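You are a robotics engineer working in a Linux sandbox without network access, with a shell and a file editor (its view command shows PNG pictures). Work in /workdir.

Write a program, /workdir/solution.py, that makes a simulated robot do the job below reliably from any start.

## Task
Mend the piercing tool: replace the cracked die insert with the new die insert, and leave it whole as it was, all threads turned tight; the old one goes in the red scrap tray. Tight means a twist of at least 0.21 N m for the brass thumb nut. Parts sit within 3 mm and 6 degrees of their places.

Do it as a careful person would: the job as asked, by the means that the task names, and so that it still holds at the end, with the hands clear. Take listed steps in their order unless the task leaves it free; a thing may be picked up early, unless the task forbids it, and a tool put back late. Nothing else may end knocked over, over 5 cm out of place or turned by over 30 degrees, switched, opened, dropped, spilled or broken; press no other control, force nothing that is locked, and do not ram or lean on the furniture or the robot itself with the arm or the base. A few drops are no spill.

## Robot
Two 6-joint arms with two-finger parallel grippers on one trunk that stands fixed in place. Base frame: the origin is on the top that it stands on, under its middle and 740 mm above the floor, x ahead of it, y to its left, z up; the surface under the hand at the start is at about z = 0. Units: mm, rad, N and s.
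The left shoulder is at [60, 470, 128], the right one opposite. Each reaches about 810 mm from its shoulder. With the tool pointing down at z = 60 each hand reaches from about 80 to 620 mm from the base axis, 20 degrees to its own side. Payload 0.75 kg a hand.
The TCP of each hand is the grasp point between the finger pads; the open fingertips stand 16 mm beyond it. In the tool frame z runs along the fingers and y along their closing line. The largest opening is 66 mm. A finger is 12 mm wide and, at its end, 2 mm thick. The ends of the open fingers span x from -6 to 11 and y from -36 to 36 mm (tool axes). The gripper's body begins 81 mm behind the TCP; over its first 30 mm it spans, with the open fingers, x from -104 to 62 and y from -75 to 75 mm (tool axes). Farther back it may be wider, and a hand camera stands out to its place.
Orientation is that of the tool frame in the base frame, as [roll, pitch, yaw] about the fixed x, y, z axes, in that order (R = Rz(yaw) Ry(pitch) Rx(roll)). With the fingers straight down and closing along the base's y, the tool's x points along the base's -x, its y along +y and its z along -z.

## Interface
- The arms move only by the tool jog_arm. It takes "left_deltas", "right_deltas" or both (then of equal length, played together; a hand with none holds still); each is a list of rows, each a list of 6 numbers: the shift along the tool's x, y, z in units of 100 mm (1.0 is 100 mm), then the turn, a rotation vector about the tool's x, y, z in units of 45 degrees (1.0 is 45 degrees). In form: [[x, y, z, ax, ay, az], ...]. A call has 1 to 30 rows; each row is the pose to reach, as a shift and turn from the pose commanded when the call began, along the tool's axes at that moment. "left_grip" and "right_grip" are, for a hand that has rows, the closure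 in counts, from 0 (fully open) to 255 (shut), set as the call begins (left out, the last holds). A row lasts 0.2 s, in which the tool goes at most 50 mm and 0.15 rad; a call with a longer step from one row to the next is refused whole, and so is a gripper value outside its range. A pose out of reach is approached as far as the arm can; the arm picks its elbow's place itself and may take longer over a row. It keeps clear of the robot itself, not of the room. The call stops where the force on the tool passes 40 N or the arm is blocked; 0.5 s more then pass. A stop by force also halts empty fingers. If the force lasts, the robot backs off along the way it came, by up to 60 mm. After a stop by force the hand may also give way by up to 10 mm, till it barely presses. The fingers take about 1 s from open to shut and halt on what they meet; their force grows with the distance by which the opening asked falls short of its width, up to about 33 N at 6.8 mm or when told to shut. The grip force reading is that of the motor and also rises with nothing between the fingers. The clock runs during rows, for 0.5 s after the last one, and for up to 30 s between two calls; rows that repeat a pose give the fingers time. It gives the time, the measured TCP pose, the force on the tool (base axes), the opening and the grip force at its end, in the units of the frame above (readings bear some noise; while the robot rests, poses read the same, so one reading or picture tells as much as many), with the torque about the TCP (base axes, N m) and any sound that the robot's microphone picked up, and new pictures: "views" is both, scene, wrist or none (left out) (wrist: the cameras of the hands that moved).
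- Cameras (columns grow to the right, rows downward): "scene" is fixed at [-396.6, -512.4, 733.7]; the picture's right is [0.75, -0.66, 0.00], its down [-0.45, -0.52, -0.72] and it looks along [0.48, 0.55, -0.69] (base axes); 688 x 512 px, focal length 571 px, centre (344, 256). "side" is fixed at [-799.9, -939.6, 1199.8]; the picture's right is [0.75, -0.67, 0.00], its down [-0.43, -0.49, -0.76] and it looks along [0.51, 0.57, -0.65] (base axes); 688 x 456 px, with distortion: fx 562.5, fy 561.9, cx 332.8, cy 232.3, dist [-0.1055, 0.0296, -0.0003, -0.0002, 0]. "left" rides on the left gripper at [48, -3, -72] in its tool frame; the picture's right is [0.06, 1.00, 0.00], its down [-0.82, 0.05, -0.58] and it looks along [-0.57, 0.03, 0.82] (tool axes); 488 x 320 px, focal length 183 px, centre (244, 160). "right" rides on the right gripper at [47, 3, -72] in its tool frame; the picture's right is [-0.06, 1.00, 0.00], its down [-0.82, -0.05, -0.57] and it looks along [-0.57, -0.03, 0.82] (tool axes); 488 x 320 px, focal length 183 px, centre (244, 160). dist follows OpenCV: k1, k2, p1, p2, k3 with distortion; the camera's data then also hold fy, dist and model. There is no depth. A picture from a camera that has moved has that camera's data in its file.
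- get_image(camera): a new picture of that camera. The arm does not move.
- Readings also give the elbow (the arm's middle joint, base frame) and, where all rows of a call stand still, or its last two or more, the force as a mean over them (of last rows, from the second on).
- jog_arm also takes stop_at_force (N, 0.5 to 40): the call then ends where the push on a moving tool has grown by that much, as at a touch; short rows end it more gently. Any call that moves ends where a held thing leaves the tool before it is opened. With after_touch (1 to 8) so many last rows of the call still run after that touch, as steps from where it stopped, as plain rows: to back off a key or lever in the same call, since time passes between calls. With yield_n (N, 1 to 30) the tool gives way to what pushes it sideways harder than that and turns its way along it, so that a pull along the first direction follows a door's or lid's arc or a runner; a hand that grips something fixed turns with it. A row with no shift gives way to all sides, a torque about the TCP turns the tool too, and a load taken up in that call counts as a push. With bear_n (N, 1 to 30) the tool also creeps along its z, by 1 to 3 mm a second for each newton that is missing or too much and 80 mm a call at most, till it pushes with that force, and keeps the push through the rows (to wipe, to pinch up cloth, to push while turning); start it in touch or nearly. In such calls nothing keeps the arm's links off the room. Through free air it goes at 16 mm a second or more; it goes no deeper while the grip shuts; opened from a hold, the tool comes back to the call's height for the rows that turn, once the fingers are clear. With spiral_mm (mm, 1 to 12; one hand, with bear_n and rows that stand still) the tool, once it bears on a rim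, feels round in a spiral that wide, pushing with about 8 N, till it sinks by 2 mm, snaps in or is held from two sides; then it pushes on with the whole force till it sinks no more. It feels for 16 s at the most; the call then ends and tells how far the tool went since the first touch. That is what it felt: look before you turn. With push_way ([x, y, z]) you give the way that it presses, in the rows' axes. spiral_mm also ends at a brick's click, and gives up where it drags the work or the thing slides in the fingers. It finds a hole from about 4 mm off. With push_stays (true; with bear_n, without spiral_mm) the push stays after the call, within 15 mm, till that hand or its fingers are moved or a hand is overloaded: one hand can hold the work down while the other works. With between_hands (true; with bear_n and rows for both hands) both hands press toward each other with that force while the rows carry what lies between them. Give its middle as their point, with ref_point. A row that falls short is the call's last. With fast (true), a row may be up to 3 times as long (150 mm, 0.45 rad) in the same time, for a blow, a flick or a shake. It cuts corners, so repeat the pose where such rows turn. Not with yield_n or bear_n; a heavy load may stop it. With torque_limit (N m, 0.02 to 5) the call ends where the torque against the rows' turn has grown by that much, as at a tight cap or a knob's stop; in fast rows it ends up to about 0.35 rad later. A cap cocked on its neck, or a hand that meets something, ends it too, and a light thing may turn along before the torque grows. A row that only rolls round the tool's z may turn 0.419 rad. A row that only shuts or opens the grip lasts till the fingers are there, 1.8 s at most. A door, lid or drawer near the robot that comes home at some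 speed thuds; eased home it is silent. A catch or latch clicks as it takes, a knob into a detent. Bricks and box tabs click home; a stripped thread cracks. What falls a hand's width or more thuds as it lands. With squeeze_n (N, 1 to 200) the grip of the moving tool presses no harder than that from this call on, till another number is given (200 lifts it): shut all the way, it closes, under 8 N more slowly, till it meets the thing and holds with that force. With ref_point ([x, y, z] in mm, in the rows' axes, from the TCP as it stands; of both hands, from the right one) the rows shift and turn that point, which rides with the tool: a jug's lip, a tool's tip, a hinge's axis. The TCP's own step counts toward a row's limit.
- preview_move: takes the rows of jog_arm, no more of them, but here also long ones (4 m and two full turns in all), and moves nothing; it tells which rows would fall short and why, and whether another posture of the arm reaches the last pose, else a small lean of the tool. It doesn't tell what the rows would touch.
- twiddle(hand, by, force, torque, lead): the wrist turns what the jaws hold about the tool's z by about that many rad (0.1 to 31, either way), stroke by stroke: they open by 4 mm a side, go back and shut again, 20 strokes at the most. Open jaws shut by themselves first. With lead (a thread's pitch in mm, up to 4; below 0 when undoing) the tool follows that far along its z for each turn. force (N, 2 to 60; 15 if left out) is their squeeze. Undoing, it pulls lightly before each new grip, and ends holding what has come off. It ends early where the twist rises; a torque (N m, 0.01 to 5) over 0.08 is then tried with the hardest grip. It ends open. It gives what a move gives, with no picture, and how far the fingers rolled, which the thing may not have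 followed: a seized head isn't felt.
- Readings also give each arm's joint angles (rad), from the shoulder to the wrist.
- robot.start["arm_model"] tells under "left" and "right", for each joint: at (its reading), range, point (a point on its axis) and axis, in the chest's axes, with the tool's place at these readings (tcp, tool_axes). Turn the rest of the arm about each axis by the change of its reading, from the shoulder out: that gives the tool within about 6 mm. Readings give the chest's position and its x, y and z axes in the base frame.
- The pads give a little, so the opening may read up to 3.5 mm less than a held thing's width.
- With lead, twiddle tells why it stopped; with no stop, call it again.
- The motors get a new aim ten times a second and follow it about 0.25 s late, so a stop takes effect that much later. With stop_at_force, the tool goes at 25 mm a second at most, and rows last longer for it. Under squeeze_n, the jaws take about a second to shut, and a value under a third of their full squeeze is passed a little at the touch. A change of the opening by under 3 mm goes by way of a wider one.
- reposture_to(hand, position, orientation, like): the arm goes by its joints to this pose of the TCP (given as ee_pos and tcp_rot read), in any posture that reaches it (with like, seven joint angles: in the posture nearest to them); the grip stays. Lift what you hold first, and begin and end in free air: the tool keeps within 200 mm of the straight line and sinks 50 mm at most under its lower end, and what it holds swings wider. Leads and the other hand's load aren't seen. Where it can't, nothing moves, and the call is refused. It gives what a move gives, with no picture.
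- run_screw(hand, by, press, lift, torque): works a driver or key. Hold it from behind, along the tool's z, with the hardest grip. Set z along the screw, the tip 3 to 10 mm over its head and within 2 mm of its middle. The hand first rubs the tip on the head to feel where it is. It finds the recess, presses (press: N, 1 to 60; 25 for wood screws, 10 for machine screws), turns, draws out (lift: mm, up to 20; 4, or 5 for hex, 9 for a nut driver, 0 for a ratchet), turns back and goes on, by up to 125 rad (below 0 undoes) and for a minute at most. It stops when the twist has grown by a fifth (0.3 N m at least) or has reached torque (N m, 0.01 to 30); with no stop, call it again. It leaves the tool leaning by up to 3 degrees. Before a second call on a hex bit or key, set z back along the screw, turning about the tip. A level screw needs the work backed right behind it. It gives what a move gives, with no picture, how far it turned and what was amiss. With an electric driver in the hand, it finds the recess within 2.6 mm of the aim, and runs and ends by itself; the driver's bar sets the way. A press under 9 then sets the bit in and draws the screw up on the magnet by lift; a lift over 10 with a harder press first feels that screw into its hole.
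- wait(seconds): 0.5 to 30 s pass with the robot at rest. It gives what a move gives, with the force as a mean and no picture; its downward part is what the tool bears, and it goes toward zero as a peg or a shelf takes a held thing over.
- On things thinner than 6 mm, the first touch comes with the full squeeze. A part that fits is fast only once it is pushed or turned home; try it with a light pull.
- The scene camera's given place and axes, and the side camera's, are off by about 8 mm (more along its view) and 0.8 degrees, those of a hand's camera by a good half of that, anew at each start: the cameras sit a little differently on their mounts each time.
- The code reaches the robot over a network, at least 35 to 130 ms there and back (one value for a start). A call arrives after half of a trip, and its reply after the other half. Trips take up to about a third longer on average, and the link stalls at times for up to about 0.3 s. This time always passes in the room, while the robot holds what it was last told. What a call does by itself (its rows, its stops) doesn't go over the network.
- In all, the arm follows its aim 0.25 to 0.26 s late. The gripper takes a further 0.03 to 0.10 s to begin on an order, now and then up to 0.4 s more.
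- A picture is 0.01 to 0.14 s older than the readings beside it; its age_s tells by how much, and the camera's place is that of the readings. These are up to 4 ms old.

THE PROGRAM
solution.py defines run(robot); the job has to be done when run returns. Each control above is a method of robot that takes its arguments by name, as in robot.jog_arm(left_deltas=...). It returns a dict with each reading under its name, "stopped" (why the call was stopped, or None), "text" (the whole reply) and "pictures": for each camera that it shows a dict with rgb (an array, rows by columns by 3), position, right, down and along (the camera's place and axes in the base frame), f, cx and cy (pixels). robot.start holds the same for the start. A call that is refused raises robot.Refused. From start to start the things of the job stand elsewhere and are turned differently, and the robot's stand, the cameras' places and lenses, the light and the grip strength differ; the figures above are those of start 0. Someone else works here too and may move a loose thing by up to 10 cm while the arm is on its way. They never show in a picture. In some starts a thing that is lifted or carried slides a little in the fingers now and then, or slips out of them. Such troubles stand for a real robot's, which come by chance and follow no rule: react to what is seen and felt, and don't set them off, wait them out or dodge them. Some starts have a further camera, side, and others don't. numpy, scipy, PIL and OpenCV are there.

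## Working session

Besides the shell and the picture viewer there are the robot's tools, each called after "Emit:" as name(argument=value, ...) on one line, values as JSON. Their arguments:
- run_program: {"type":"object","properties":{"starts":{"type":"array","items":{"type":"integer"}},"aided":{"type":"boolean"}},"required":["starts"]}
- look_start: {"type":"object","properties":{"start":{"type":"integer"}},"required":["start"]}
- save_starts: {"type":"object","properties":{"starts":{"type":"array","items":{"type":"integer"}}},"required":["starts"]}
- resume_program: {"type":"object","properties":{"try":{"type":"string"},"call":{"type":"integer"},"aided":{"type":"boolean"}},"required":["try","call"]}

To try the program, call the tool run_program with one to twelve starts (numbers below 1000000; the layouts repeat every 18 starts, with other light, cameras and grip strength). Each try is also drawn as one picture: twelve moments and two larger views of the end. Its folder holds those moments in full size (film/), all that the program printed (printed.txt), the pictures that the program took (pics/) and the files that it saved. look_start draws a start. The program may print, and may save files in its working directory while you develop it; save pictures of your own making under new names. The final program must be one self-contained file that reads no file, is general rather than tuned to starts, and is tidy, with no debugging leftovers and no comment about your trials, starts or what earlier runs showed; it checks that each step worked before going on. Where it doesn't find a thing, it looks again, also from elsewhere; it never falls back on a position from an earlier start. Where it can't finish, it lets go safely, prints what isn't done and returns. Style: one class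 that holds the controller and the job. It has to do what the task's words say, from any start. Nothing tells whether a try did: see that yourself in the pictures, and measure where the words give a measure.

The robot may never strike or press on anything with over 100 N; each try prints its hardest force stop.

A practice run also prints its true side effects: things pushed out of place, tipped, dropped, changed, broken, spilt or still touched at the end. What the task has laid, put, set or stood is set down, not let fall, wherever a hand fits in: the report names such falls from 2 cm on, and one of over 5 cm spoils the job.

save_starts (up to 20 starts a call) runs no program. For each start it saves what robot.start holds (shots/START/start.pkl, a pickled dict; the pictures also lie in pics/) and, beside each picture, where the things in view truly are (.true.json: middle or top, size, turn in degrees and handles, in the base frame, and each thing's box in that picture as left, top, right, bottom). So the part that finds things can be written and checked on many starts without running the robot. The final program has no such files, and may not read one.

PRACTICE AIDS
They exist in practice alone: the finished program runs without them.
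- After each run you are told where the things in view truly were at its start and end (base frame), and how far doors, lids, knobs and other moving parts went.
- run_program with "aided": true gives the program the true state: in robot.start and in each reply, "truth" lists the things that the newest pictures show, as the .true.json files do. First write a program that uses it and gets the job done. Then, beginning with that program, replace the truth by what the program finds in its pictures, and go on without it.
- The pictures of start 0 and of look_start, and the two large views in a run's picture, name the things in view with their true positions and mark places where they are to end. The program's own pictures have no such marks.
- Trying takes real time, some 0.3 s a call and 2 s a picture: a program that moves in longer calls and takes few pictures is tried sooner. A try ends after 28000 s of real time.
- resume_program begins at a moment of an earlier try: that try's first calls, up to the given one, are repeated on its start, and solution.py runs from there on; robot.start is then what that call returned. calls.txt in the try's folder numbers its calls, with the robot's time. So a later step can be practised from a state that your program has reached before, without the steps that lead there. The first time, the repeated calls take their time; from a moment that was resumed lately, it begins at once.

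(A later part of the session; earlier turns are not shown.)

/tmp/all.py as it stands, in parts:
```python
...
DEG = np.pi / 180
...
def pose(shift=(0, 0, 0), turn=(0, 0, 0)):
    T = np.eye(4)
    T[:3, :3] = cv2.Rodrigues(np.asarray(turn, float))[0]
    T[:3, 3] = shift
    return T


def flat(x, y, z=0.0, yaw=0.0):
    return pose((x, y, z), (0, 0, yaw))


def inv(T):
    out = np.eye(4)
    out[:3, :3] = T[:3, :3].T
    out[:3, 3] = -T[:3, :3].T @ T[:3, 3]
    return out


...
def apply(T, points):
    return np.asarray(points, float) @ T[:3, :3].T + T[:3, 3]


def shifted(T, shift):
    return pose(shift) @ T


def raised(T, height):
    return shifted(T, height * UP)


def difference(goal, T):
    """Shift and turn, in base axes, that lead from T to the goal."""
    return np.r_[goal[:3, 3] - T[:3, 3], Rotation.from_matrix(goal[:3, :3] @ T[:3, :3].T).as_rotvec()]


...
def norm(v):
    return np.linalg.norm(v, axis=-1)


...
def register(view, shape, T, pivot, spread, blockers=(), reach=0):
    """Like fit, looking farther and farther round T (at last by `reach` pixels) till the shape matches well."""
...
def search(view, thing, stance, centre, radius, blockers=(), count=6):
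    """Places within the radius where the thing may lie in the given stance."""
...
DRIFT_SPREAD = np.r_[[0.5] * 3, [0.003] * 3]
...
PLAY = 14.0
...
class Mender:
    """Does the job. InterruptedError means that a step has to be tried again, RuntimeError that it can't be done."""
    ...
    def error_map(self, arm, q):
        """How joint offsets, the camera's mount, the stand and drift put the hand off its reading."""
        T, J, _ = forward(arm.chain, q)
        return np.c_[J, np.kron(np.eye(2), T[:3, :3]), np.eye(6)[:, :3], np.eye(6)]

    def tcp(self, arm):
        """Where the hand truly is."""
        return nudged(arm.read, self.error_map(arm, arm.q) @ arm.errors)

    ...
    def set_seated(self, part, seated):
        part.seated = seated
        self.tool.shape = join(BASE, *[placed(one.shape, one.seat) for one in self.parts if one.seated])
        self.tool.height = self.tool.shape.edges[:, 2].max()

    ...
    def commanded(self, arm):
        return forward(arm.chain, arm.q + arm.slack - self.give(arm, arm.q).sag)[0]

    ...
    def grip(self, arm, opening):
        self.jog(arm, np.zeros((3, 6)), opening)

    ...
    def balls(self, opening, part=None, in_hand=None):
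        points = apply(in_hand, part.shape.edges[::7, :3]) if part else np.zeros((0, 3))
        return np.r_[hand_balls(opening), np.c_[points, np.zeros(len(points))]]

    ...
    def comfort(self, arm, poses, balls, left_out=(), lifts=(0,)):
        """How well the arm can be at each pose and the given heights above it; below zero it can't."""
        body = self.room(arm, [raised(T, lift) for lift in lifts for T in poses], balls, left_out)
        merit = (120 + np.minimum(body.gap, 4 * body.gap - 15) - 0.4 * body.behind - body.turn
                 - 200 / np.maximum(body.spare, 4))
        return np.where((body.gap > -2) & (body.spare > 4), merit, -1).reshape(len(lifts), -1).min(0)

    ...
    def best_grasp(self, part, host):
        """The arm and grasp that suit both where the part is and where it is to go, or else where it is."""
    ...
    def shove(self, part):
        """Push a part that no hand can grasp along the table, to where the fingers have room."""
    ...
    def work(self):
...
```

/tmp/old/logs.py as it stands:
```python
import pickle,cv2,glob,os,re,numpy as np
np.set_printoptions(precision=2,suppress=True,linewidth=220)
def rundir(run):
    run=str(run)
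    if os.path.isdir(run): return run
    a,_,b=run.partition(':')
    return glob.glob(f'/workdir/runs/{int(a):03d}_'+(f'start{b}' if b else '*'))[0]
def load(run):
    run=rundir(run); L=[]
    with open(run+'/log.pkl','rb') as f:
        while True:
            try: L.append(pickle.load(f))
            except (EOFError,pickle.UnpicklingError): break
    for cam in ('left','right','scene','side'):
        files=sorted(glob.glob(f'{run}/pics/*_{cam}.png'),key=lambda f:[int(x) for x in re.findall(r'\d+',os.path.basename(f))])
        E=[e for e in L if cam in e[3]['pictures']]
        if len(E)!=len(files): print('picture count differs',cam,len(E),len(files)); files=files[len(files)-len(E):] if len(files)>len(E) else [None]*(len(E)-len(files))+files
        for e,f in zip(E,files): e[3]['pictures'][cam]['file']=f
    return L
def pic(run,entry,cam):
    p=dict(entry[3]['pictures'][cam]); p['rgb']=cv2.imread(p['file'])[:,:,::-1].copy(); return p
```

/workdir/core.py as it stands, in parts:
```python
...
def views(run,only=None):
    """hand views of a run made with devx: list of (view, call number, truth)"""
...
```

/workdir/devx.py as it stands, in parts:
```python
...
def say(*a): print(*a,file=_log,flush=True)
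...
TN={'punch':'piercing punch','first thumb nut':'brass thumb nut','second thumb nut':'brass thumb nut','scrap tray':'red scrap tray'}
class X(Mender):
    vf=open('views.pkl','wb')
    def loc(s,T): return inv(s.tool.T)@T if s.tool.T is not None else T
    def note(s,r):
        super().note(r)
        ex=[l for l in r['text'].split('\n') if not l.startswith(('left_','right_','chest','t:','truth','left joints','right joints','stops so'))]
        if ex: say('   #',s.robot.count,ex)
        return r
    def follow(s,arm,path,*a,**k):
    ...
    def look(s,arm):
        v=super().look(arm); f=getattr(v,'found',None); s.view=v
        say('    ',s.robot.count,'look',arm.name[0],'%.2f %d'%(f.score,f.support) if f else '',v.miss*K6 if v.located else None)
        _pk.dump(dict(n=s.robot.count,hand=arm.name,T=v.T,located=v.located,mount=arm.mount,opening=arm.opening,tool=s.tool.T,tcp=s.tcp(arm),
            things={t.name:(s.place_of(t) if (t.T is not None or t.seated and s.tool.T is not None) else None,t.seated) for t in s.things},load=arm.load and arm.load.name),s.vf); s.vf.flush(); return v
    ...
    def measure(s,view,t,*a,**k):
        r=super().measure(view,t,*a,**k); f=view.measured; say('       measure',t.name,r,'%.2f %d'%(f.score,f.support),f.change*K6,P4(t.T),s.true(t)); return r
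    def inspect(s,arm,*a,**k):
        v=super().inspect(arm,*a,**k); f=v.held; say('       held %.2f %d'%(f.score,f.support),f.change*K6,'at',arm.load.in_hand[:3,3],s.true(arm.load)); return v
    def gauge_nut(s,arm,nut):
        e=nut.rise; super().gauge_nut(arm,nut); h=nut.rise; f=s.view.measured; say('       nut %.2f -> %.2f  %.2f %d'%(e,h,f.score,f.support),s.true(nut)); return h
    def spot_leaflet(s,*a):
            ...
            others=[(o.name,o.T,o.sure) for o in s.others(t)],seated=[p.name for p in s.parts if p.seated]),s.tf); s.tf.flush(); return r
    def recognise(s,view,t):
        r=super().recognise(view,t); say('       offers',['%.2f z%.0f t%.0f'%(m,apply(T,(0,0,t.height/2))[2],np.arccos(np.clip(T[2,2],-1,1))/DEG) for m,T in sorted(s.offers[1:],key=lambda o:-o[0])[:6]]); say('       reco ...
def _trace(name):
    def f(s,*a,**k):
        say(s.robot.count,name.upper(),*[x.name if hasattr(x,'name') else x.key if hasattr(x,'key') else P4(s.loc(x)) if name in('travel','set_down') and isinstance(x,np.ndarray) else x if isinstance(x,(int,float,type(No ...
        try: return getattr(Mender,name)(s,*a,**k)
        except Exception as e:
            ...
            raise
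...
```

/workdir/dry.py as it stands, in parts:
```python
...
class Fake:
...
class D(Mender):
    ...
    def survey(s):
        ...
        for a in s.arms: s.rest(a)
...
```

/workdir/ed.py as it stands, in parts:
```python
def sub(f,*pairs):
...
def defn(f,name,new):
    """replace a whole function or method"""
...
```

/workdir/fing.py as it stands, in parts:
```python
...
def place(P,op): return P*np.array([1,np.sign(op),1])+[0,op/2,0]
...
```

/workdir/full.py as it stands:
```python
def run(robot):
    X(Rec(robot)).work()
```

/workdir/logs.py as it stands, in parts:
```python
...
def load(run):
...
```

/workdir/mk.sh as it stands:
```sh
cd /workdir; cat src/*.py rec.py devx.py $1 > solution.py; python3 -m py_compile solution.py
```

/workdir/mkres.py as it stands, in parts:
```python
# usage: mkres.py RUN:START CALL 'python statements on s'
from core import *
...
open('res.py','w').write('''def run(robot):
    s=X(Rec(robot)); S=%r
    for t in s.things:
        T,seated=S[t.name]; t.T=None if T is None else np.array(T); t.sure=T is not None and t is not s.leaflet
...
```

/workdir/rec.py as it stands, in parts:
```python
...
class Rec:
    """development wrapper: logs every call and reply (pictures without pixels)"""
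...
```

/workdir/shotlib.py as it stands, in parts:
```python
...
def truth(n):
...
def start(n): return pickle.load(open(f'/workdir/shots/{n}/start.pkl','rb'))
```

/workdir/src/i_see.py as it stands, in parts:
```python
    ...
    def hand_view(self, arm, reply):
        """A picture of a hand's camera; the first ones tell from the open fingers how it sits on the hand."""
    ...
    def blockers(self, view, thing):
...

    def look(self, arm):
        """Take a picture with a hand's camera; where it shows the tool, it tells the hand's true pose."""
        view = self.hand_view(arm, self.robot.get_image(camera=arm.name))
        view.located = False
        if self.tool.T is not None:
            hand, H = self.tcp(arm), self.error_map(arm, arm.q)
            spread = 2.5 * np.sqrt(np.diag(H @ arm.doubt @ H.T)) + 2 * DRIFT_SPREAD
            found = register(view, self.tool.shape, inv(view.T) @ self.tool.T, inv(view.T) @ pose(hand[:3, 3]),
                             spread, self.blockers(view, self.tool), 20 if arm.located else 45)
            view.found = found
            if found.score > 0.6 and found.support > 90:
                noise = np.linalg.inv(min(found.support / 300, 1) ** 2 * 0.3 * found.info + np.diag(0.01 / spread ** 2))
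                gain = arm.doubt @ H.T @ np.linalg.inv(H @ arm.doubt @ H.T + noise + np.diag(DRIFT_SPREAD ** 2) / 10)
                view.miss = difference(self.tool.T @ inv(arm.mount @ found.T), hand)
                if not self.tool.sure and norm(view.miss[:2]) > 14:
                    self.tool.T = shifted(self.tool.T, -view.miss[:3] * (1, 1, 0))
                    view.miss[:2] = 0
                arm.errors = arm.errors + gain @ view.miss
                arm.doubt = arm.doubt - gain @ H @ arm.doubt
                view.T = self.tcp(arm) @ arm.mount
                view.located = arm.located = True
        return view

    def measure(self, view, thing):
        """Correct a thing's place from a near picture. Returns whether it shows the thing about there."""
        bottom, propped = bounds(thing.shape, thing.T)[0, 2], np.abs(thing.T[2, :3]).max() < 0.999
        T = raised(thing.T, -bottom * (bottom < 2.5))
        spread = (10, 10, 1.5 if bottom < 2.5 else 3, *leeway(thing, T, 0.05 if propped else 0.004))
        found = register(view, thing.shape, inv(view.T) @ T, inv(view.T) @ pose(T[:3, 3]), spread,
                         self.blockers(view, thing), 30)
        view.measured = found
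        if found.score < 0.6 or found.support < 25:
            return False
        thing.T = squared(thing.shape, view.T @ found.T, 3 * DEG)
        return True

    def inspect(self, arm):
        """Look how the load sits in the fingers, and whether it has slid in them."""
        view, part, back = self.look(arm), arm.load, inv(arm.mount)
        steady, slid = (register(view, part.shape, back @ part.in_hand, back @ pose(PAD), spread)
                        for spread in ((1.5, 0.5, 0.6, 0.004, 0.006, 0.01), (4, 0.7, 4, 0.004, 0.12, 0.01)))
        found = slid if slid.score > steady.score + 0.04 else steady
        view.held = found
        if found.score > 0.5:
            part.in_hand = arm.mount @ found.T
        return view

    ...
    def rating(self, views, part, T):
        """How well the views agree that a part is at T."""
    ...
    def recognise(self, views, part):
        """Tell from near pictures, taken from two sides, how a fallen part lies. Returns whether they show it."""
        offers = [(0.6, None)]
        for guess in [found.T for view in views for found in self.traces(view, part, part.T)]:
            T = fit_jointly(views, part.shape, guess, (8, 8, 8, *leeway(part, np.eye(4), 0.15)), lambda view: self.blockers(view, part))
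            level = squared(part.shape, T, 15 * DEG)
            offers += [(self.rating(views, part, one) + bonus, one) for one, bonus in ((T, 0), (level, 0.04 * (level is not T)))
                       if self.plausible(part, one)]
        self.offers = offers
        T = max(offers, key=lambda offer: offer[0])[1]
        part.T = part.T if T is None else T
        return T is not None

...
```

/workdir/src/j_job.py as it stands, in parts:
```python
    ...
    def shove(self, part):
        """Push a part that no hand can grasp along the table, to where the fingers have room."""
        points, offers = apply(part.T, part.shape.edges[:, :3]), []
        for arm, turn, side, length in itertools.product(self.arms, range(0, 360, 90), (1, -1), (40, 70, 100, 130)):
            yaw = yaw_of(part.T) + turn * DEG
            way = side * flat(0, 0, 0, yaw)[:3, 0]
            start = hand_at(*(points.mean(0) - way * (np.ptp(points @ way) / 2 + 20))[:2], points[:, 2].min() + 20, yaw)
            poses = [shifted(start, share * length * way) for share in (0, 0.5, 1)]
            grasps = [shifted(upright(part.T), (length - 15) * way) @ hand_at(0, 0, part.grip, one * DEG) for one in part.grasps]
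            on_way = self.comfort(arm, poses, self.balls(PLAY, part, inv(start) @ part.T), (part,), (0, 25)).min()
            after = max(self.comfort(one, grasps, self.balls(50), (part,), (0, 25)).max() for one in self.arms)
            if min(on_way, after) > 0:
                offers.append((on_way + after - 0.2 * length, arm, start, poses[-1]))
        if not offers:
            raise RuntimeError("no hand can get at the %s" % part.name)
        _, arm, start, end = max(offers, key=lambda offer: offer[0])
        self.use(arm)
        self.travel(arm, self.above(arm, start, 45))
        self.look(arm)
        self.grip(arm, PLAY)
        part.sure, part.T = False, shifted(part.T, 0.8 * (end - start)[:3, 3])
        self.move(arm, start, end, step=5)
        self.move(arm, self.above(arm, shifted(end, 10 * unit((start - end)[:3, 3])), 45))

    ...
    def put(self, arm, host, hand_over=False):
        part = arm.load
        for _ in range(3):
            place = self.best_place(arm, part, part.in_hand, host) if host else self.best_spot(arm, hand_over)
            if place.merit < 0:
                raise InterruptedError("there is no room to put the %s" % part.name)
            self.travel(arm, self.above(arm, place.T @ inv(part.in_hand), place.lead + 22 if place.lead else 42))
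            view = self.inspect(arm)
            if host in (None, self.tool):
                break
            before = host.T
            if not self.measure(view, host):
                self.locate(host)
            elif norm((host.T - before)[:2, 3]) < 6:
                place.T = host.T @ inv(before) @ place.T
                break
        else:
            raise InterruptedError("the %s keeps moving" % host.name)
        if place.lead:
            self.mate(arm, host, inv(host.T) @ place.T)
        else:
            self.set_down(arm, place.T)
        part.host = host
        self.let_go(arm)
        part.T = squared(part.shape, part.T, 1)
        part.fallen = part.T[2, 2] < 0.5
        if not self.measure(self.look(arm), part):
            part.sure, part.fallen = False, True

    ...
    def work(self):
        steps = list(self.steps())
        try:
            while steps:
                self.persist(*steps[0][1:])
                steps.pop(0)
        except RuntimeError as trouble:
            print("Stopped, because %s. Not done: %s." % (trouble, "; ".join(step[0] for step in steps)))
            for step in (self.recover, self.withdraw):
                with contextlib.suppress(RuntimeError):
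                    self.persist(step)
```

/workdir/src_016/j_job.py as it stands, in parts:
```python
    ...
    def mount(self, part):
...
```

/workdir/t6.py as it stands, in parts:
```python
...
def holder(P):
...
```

Emit:
resume_program(try="022_start47", call=669, aided=true)

```text
start 47: the program crashed; ended at 1765 s after 0 calls; force stops 0; side effects: none; picture: runs/023_start47/film.png
truly, at the start (base frame, mm): new die insert middle [216.0, -300.0, 9.0], turned 139.0 degrees; stripper plate middle [180.0, 0.0, 53.0], turned -90.0 degrees; piercing punch middle [180.0, 0.0, 68.0], turned -90.0 degrees; spacer bush middle [180.0, -55.0, 36.0], turned -90.0 degrees; brass thumb nut middle [180.0, 55.0, 67.0], turned -90.0 degrees; brass thumb nut middle [180.0, -55.0, 67.0], turned -90.0 degrees; cracked die insert middle [180.0, 0.0, 34.0], turned -90.0 degrees; scrap tray top [180.0, 260.0, 4.0], turned -90.0 degrees; leaflet middle [399.0, 28.0, 133.0], turned -101.0 degrees; red scrap tray middle [180.0, 260.0, 15.0], turned -90.0 degrees
truly, at the end (base frame, mm): new die insert middle [216.0, -300.0, 9.0], turned 139.0 degrees; stripper plate middle [248.0, 35.0, 6.0], turned -83.0 degrees; piercing punch middle [250.0, -199.0, 30.0], turned -60.0 degrees; spacer bush middle [180.0, 55.0, 36.0], turned -90.0 degrees; spacer bush middle [180.0, -55.0, 36.0], turned -90.0 degrees; brass thumb nut middle [90.0, 99.0, 8.0], turned -23.0 degrees; brass thumb nut middle [77.0, -122.0, 8.0], turned 82.0 degrees; cracked die insert middle [180.0, 0.0, 34.0], turned -90.0 degrees; scrap tray top [180.0, 260.0, 4.0], turned -90.0 degrees; leaflet middle [403.0, 28.0, 133.0], turned -100.0 degrees; red scrap tray middle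 [180.0, 260.0, 15.0], turned -90.0 degrees
Traceback (most recent call last):
  File "solution.py", line 1656, in run
    s=X(Rec(robot)); S={'piercing tool': ([[0.008463, -0.999964, 0.0, 180.850989], [0.999964, 0.008463, 0.0, -0.880425], [0.0, 0.0, 1.0, 0.009813], [0.0, 0.0, 0.0, 1.0]], False), 'punch holder': ([[0.011584, -0.999933, -0.0, 249.9924], [0.999933, 0.011584, -0.0, -203.611139], [0.0, -0.0, 1.0, 0.144897], [0.0, 0.0, 0.0, 1.0]], False), 'scrap tray': ([[0.012105, -0.999927, 0.0, 180.691589], [0.999927, 0.012105, 0.0, 259.654231], [0.0, 0.0, 1.0, -2.018285], [0.0, 0.0, 0.0, 1.0]], False), 'leaflet': ([[-0.204348, 0.978898, 0.0, 401.963072], [-0.978898, -0.204348, 0.0, 23.697195], [0.0, 0.0, 1.0, 0.0], [0.0, 0.0, 0.0, 1.0]], False), 'punch': ([[-0.488301, -0.872675, -0.0, 249.781573], [0.872675, -0.488301, -0.0, -202.795261], [0.0, 0.0, 1.0, 5.247476], [0.0, 0.0, 0.0, 1.0]], False), 'first thumb nut': ([[0.999984, 0.005703, 0.0, 75.889345], [-0.005703, 0.999984, 0.0, -122.695958], [0.0, -0.0, 1.0, -0.750547], [0.0, 0.0, 0.0, 1.0]], False), 'second thumb nut': ([[0.999978, 0.006656, -0.0, 91.655718], [-0.006656, 0.999978, -0.0, 99.341201], [-0.0, 0.0, 1.0, 0.328955], [0.0, 0.0, 0.0, 1.0]], False), 'stripper plate': ([[-0.112444, -0.992205, -0.05372, 250.317439], [0.993547, -0.113074, 0.008821, 21.565584], [-0.014826, -0.052382, 0.998517, 11.995106], [0.0, 0.0, 0.0, 1.0]], False), 'cracked die insert': ([[0.008463, -0.999964, 0.0, 180.850989], [0.999964, 0.008463, 0.0, -0.880425], [0.0, 0.0, 1.0, 25.009813], [0.0, 0.0, 0.0, 1.0]], True), 'new die insert': ([[-0.749263, -0.662273, -0.0, 214.850814], [0.662273, -0.749263, -0.0, -302.87885], [0.0, 0.0, 1.0, 1.516971], [0.0, 0.0, 0.0, 1.0]], False)}
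  File "solution.py", line 708, in __init__
    self.arms = [self.make_arm(name) for name in ("left", "right")]
                 ~~~~~~~~~~~~~^^^^^^
  File "solution.py", line 726, in make_arm
    mount = inv(self.reading(self.robot.start, name)) @ make_view(self.robot.start["pictures"][name]).T
                                                                  ~~~~~~~~~~~~~~~~~~~~~~~~~~~~^^^^^^
KeyError: 'right'
```

```bash
cd /workdir; python3 - <<'EOF'
from ed import *
sub('mkres.py','''    s=X(Rec(robot)); S=%r
''','''    for c in ('left','right','scene'): robot.start['pictures'].update(robot.get_image(camera=c)['pictures'])
    s=X(Rec(robot))
    S=%r
''')
EOF
python3 mkres.py 22:47 669 's.plate.sure=False; s.plate.fallen=True; s.persist(s.bring,s.plate,s.tool)'
```

```text
(no output)
```

Emit:
resume_program(try="022_start47", call=669, aided=true)

```text
start 47: the program ran to its end; ended at 1963 s after 54 calls; force stops 0; side effects: none; picture: runs/024_start47/film.png
truly, at the start (base frame, mm): new die insert middle [216.0, -300.0, 9.0], turned 139.0 degrees; stripper plate middle [180.0, 0.0, 53.0], turned -90.0 degrees; piercing punch middle [180.0, 0.0, 68.0], turned -90.0 degrees; spacer bush middle [180.0, -55.0, 36.0], turned -90.0 degrees; brass thumb nut middle [180.0, 55.0, 67.0], turned -90.0 degrees; brass thumb nut middle [180.0, -55.0, 67.0], turned -90.0 degrees; cracked die insert middle [180.0, 0.0, 34.0], turned -90.0 degrees; scrap tray top [180.0, 260.0, 4.0], turned -90.0 degrees; leaflet middle [399.0, 28.0, 133.0], turned -101.0 degrees; red scrap tray middle [180.0, 260.0, 15.0], turned -90.0 degrees
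truly, at the end (base frame, mm): new die insert middle [216.0, -300.0, 9.0], turned 139.0 degrees; stripper plate middle [180.0, 0.0, 53.0], turned 90.0 degrees; piercing punch middle [250.0, -199.0, 30.0], turned -60.0 degrees; spacer bush middle [180.0, 55.0, 36.0], turned -90.0 degrees; spacer bush middle [180.0, -55.0, 36.0], turned -90.0 degrees; brass thumb nut middle [90.0, 99.0, 8.0], turned -23.0 degrees; brass thumb nut middle [77.0, -122.0, 8.0], turned 82.0 degrees; cracked die insert middle [180.0, 0.0, 34.0], turned -90.0 degrees; scrap tray top [172.0, 291.0, 4.0], turned -81.0 degrees; leaflet middle [403.0, 28.0, 133.0], turned -100.0 degrees; red scrap tray middle [172.0, 291.0, 15.0], turned -81.0 degrees
```

```bash
cd /workdir; grep -v "look\|TRAVEL\|REST" runs/024_start47/dev.txt | cut -c1-170 | head -70
```

```text
   # 0 ['taken']
0 BRING stripper plate piercing tool cpu 1
0 LOCATE stripper plate cpu 1
   traces 1 stripper plate f703 23s ['0.85 68 [234.  20.  24.] t6', '0.82 41 [551. 227.  26.] t11', '0.68 67 [219.   3.  45.] t7', '0.67 33 [-114.   94.   41.] t33']
1 VISIT stripper plate  cpu 25
     2 move r 1 (-403.1 -185.8 190.0 | 102.5) miss [-0.9 -1.  -1.7  0.2  0.  -0.1] Fz 2 o 65.9
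2 VISIT piercing tool  cpu 25
     4 move l 28 (40.0 0.3 158.2 | 0.5) miss [-0.   1.  -1.6  0.3  0.1  0.1] Fz 1 o 65.5
     6 move l 4 (101.0 -52.1 119.6 | 0.5) miss [-0.8 -1.2  0.2 -0.2 -0.1 -0. ] Fz 1 o 65.5
     8 move l 18 (21.3 -92.8 84.6 | -89.5) miss [ 1.   0.8 -2.2  0.2 -0.3  0. ] Fz -4 o 65.5
   traces 9 stripper plate f183 7s ['0.97 184 [250.  34.   6.] t0', '0.72 25 [ 243. -156.   38.] t31', '0.67 144 [245.  41.  40.] t35', '0.66 147 [245.  43.  42.] t32']
   traces 9 stripper plate f183 6s ['0.81 162 [252.  34.   9.] t17', '0.69 209 [259.  38.  24.] t13', '0.54 165 [263.  47.  39.] t29', '0.49 141 [266.  28.  40.] t27']
       offers ['0.99 z6 t0', '0.99 z6 t0', '0.99 z6 t0', '0.95 z6 t1', '0.95 z6 t1', '0.95 z6 t1']
       recognise stripper plate True [250.1  33.9   5.5] yaw -84 tilt 0 TRUE [248.0, 35.0, 6.0] yaw -83.0 tilt 0
9 SHOVE stripper plate cpu 40
     10 move l 20 (-54.0 -79.3 64.5 | 6.6) miss [ 0.1 -0.5 -1.3  0.1 -0.2 -0.3] Fz 2 o 65.5
     14 move l 44 (75.1 -64.3 19.5 | 6.6) miss [-2.9  1.6  4.3  0.1  0.9 -0.1] Fz -1 o 14.0
     15 move l 7 (65.2 -65.5 64.5 | 6.6) miss [ 1.9 -0.1 -2.2 -0.1 -0.2  0.4] Fz -3 o 14.0
15 LOCATE stripper plate cpu 41
   traces 16 stripper plate f703 20s ['0.98 81 [234. 154.   5.] t1', '0.96 90 [222. 138.  21.] t2', '0.92 101 [208. 119.  41.] t4', '0.63 44 [188. 128.  63.] t26']
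16 VISIT stripper plate  cpu 61
     17 move l 8 (235.1 -50.6 96.3 | 0.5) miss [-1.8 -1.3  2.4 -0.1  0.1  0.1] Fz 1 o 65.5
     19 move l 18 (154.4 28.7 96.3 | 90.5) miss [ 2.   0.3 -1.2 -0.  -0.4 -0.3] Fz -4 o 65.5
   traces 20 stripper plate f183 7s ['0.83 128 [239. 149.   6.] t2', '0.60 49 [313.  57.  90.] t15', '0.58 35 [187.  51.  63.] t28', '0.56 58 [316.  49.  83.] t30']
   traces 20 stripper plate f183 9s ['1.00 196 [238. 152.   6.] t0', '0.81 124 [246.  97.   4.] t1', '0.70 181 [219. 152.  25.] t5', '0.60 152 [222. 149.  24.] t15']
       offers ['0.97 z9 t0', '0.92 z5 t0', '0.92 z6 t0', '0.88 z5 t3', '0.87 z6 t1', '0.72 z4 t19']
       recognise stripper plate True [238.1 156.8   8.8] yaw -83 tilt 0 TRUE [236.0, 152.0, 6.0] yaw -83.0 tilt 0
20 PICK stripper plate ('left', 0, 0) cpu 81
     21 move l 20 (158.1 -55.9 65.8 | -172.6) miss [ 0.3  0.8 -1.   0.1 -0.3  0.1] Fz -1 o 65.5
       measure stripper plate True 0.98 181 [-0.2 -5.3 -2.7 -0.1  0.  -0.5] (237.9 151.4 0.1 | -83.6) TRUE [236.0, 152.0, 6.0] yaw -83.0 tilt 0
     23 move l 4 (152.8 -55.8 40.1 | -173.1) miss [-1.4  0.1  0.1  0.1  0.1 -0.1] Fz -2 o 49.5
       measure stripper plate True 0.99 194 [ 0.6 -0.1 -0.1 -0.2 -0.  -0. ] (238.5 151.4 -0.1 | -83.6) TRUE [236.0, 152.0, 6.0] yaw -83.0 tilt 0
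     25 move l 4 (152.8 -56.3 21.9 | -173.1) miss [-1.2  0.2  0.8  0.   0.3  0.3] Fz -1 o 49.5
     26 move l 2 (152.8 -56.3 17.9 | -173.1) miss [-0.5  0.9  0.4  0.1  0.1 -0.2] Fz -1 o 49.5
     27 move l 1 (152.8 -56.3 17.9 | -173.1) miss [0.1 0.3 0.4 0.1 0.1 0.2] Fz -1 o 49.5
     29 move l 7 (153.0 -56.0 60.3 | -173.0) miss [ 1.5  0.8 -2.6  0.  -0.2  0.1] Fz -7 o 35.9
       held 0.96 185 [-0.3  0.  -0.1 -0.   0.1  0.1] at [-0.1  0.  18.3] TRUE [234.0, 154.0, 46.0] yaw -83.0 tilt 0
30 PUT left piercing tool cpu 81
     32 move l 41 (0.1 0.0 113.3 | 0.1) miss [-0.6 -0.  -0.5  0.1 -0.2 -0. ] Fz -8 o 35.9
       held 0.97 188 [ 0.   0.  -0.1  0.   0.1  0. ] at [-0.   0.  18.2] TRUE [180.0, -1.0, 100.0] yaw 90.0 tilt 0
33 MATE left piercing tool  cpu 82
     34 move l 3 (0.1 0.0 104.2 | 0.1) miss [-0.3  0.3  0.5  0.1 -0.   0.1] Fz -4 o 35.9
       held 0.97 188 [-0. -0.  0. -0.  0. -0.] at [-0.1  0.  18.2] TRUE [179.0, -1.0, 92.0] yaw 90.0 tilt 0
     36 move l 3 (0.1 0.0 98.2 | 0.1) miss [ 0.7  0.7 -1.7  0.  -0.2  0.1] Fz -3 o 35.9
       held 0.99 191 [-0.  0.  0. -0.  0.  0.] at [-0.1  0.  18.3] TRUE [179.0, 0.0, 84.0] yaw 90.0 tilt 0
     38 move l 1 (0.2 0.0 95.8 | 0.1) miss [ 0.1  0.2 -0.2  0.1  0.1  0.2] Fz -7 o 35.9
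     39 touch l 6 (0.1 0.2 87.3 | 0.3) miss [ 0.7 -0.2  1.2 -0.1  0.2  0. ] Fz 3 o 35.9
       held 0.99 192 [ 0.1 -0.  -0.  -0.  -0.   0. ] at [-0.   0.  18.2] TRUE [180.0, 0.0, 76.0] yaw 90.0 tilt 0
     41 touch l 4 (0.1 0.2 82.3 | 0.3) miss [ 0.4 -0.2 -2.5  0.  -0.2  0. ] Fz -5 o 35.9
     42 touch l 2 (0.1 0.2 77.3 | 0.3) miss [ 0.2 -0.2  2.1  0.  -0.2  0. ] Fz 1 o 35.9
     43 touch l 17 (0.1 0.2 77.3 | 0.3) miss [ 0.2  0.5  1.  -0.   0.2  0.2] Fz -4 o 35.9
     44 touch l 4 (0.1 0.2 72.3 | 0.3) miss [ 0.5  0.4  2.9 -0.1  0.   0. ] Fz 3 o 35.9
     45 touch l 17 (0.1 0.2 72.3 | 0.3) miss [ 0.6 -0.   0.6 -0.   0.   0. ] Fz -5 o 35.9
     46 touch l 4 (0.1 0.2 67.3 | 0.3) miss [ 0.4 -0.1  1.5 -0.   0.2  0. ] Fz 4 o 35.9
     47 touch l 5 (0.1 0.2 62.3 | 0.3) miss [ 0.4  0.1  3.4 -0.   0.3  0. ] Fz 1 o 35.9
47 LET_GO left cpu 83
     50 move l 7 (1.0 0.2 107.2 | 0.3) miss [-0.4 -0.5  1.4 -0.1  0.2  0. ] Fz 4 o 49.9
       measure stripper plate True 0.99 184 [ 0.4 -0.2 -0.2  0.1 -0.   0.3] (181.0 -0.7 47.3 | 90.0) TRUE [180.0, 0.0, 53.0] yaw 90.0 tilt 0
```

```bash
cd /workdir; cat > t41.py <<'EOF'
from core import *
R={}
for d in sorted(glob.glob('runs/020*')+glob.glob('runs/022*')):
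    txt=open(d+'/dev.txt').read()
    with open(d+'/views.pkl','rb') as f:
        for i in range(5): tool=pickle.load(f)['tool']
    for b in txt.split('MATE')[1:]:
        if 'piercing tool' in b[:30] and 'LET_GO' in b.split('BRING')[0]:
            m=re.search(r'measure (.*?) (True|False) (\S+) .*?\((.*?) \|',b.split('LET_GO')[1])
            p=apply(inv(tool),np.array(m[4].split(),float)); p[0]=abs(p[0])-55*('nut' in m[1]); R.setdefault(m[1][-3:],[]).append([*p,float(m[3])])
for k,v in R.items(): print(k,len(v),np.min(v,0),np.max(v,0))
EOF
python3 t41.py
```

```text
ert 13 [ 0.05 -0.41 25.18  0.93] [ 0.72  0.34 26.03  0.99]
ate 9 [ 0.2  -0.73 46.82  0.88] [ 0.87  0.39 47.23  0.99]
nut 18 [-0.57 -0.38 65.47  0.85] [ 1.58  0.64 70.04  0.99]
nch 14 [ 0.05 -0.57 43.08  0.87] [ 1.26  0.5  44.53  0.98]
```

```bash
cd /workdir; cat > e4.py <<'EOF'
from ed import *
defn('i','look','''
    def look(self, arm):
        """Take a picture with a hand's camera; where it shows the tool, it tells the hand's true pose."""
        view = self.hand_view(arm, self.robot.get_image(camera=arm.name))
        view.located = False
        if self.tool.T is not None:
            hand, H = self.tcp(arm), self.error_map(arm, arm.q)
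            spread = 2.5 * np.sqrt(np.diag(H @ arm.doubt @ H.T)) + 2 * DRIFT_SPREAD
            found = register(view, self.tool.shape, inv(view.T) @ self.tool.T, inv(view.T) @ pose(hand[:3, 3]),
                             spread, self.blockers(view, self.tool), 20 if arm.located else 45)
            if found.score > 0.6 and found.support > 90:
                miss = difference(self.tool.T @ inv(arm.mount @ found.T), hand)
                if not self.tool.sure and norm(miss[:2]) > 14:
                    # More than an arm is ever off: the far picture has misplaced the tool.
                    self.tool.T = shifted(self.tool.T, -miss[:3] * (1, 1, 0))
                    miss[:2] = 0
                info = 0.3 * min(found.support / 300, 1) ** 2 * found.info + np.diag(0.01 / spread ** 2)
                noise = np.linalg.inv(info) + np.diag(DRIFT_SPREAD ** 2) / 10
                gain = arm.doubt @ H.T @ np.linalg.inv(H @ arm.doubt @ H.T + noise)
                arm.errors = arm.errors + gain @ miss
                arm.doubt = arm.doubt - gain @ H @ arm.doubt
                view.T = self.tcp(arm) @ arm.mount
                view.located = arm.located = True
        return view
''')
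sub('i','        view.measured = found\n','','        view.held = found\n','','        self.offers = offers\n','')
sub('j','        view.measured = found\n','',
'''            on_way = self.comfort(arm, poses, self.balls(PLAY, part, inv(start) @ part.T), (part,), (0, 25)).min()
''','''            balls = self.balls(PLAY, part, inv(start) @ part.T)
            on_way = min(self.comfort(arm, poses, balls, (part,), (0, 25)).min(),
                         self.comfort(arm, poses, balls + (0, 0, 0, 4), (part, self.tool)).min())
''','for share in (0, 0.5, 1)]','for share in np.linspace(0, 1, 5)]','(40, 70, 100, 130))','range(40, 161, 20))',
'''        if not self.measure(self.look(arm), part):
''','''        seen = self.measure(self.look(arm), part)
        if not seen or host is self.tool and norm((part.T - place.T)[:3, 3] * (1, 1, 0.7)) > 3.2:
''',
'''        except RuntimeError as trouble:
''','''        except (RuntimeError, ValueError, cv2.error) as trouble:
''')
open('src/k_run.py','w').write('''
def run(robot):
    Mender(robot).work()
''')
sub('devx.py',"class X(Mender):","""LAST=[]
def _keep(f):
    def g(*a,**k): r=f(*a,**k); LAST.append(r); del LAST[:-40]; return r
    return g
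_fit0=fit; register=_keep(register)
class X(Mender):""",
"v=super().look(arm); f=getattr(v,'found',None); s.view=v","LAST.clear(); h0=s.tcp(arm); t0=s.tool.T; v=super().look(arm); f=LAST and LAST[0]; s.view=v\n        if f: v.miss=difference(t0@inv(arm.mount@f.T),h0)",
"f=view.measured; say","f=LAST[-1]; say","f=v.held;","f=LAST[-1] if LAST[-1].score>LAST[-2].score+.04 else LAST[-2];",
"f=s.view.measured; say('       nut %.2f -> %.2f  %.2f %d'%(e,h,f.score,f.support)","say('       nut %.2f -> %.2f'%(e,h)",
"r=super().recognise(view,t); say('       offers'","s.offers=[0]; r=super().recognise(view,t); say('       offers'",
"    def recognise(s,view,t):","    def rating(s,v,p,T):\n        r=super().rating(v,p,T); s.offers.append((r,T)); return r\n    def recognise(s,view,t):")
EOF
python3 e4.py; export OMP_NUM_THREADS=1; cat > t42.py <<'EOF'
from dry import *
for n,P in ((11,flat(249,35,0,-83*DEG)),(4,flat(202,50,0,-90*DEG)),(4,flat(194,0,0,-90*DEG)),(4,flat(66,0,0,-90*DEG))):
    r=Fake(n); m=r.m=D(r); r.cmd={a.name:m.commanded(a) for a in m.arms}; m.t=truth(n); m.survey()
    for p in (m.punch,*m.nuts,m.plate): m.set_seated(p,False); p.host=None
    m.punch.T=raised(m.holder.T,5); m.nuts[0].T=flat(90,99); m.nuts[1].T=flat(77,-122); m.plate.T=P
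    print(m.best_grasp(m.plate,None)); t0=time.time()
    try: m.shove(m.plate); print(m.plate.T[:3,3],m.best_grasp(m.plate,None).key,time.time()-t0)
    except RuntimeError as e: print(e)
EOF
python3 t42.py; ./mk.sh full.py
```

```text
None
[241.2   98.52   0.  ] ('left', 180, 0) 1.795405626296997
None
[202.  98.   0.] ('left', 180, 0) 2.311249256134033
None
no hand can get at the stripper plate
None
no hand can get at the stripper plate
```

```bash
cd /workdir; python3 - <<'EOF'
from ed import *
sub('j','self.balls(PLAY, part, inv(start) @ part.T)','self.balls(6, part, inv(start) @ part.T)','        self.grip(arm, PLAY)\n','        self.grip(arm, 6)\n')
EOF
export OMP_NUM_THREADS=1; python3 t42.py; ./mk.sh full.py; cp -r src src_025
```

```text
None
[241.2   98.52   0.  ] ('left', 180, 0) 2.2613134384155273
None
[202.  98.   0.] ('left', 180, 0) 2.2083823680877686
None
no hand can get at the stripper plate
None
no hand can get at the stripper plate
```

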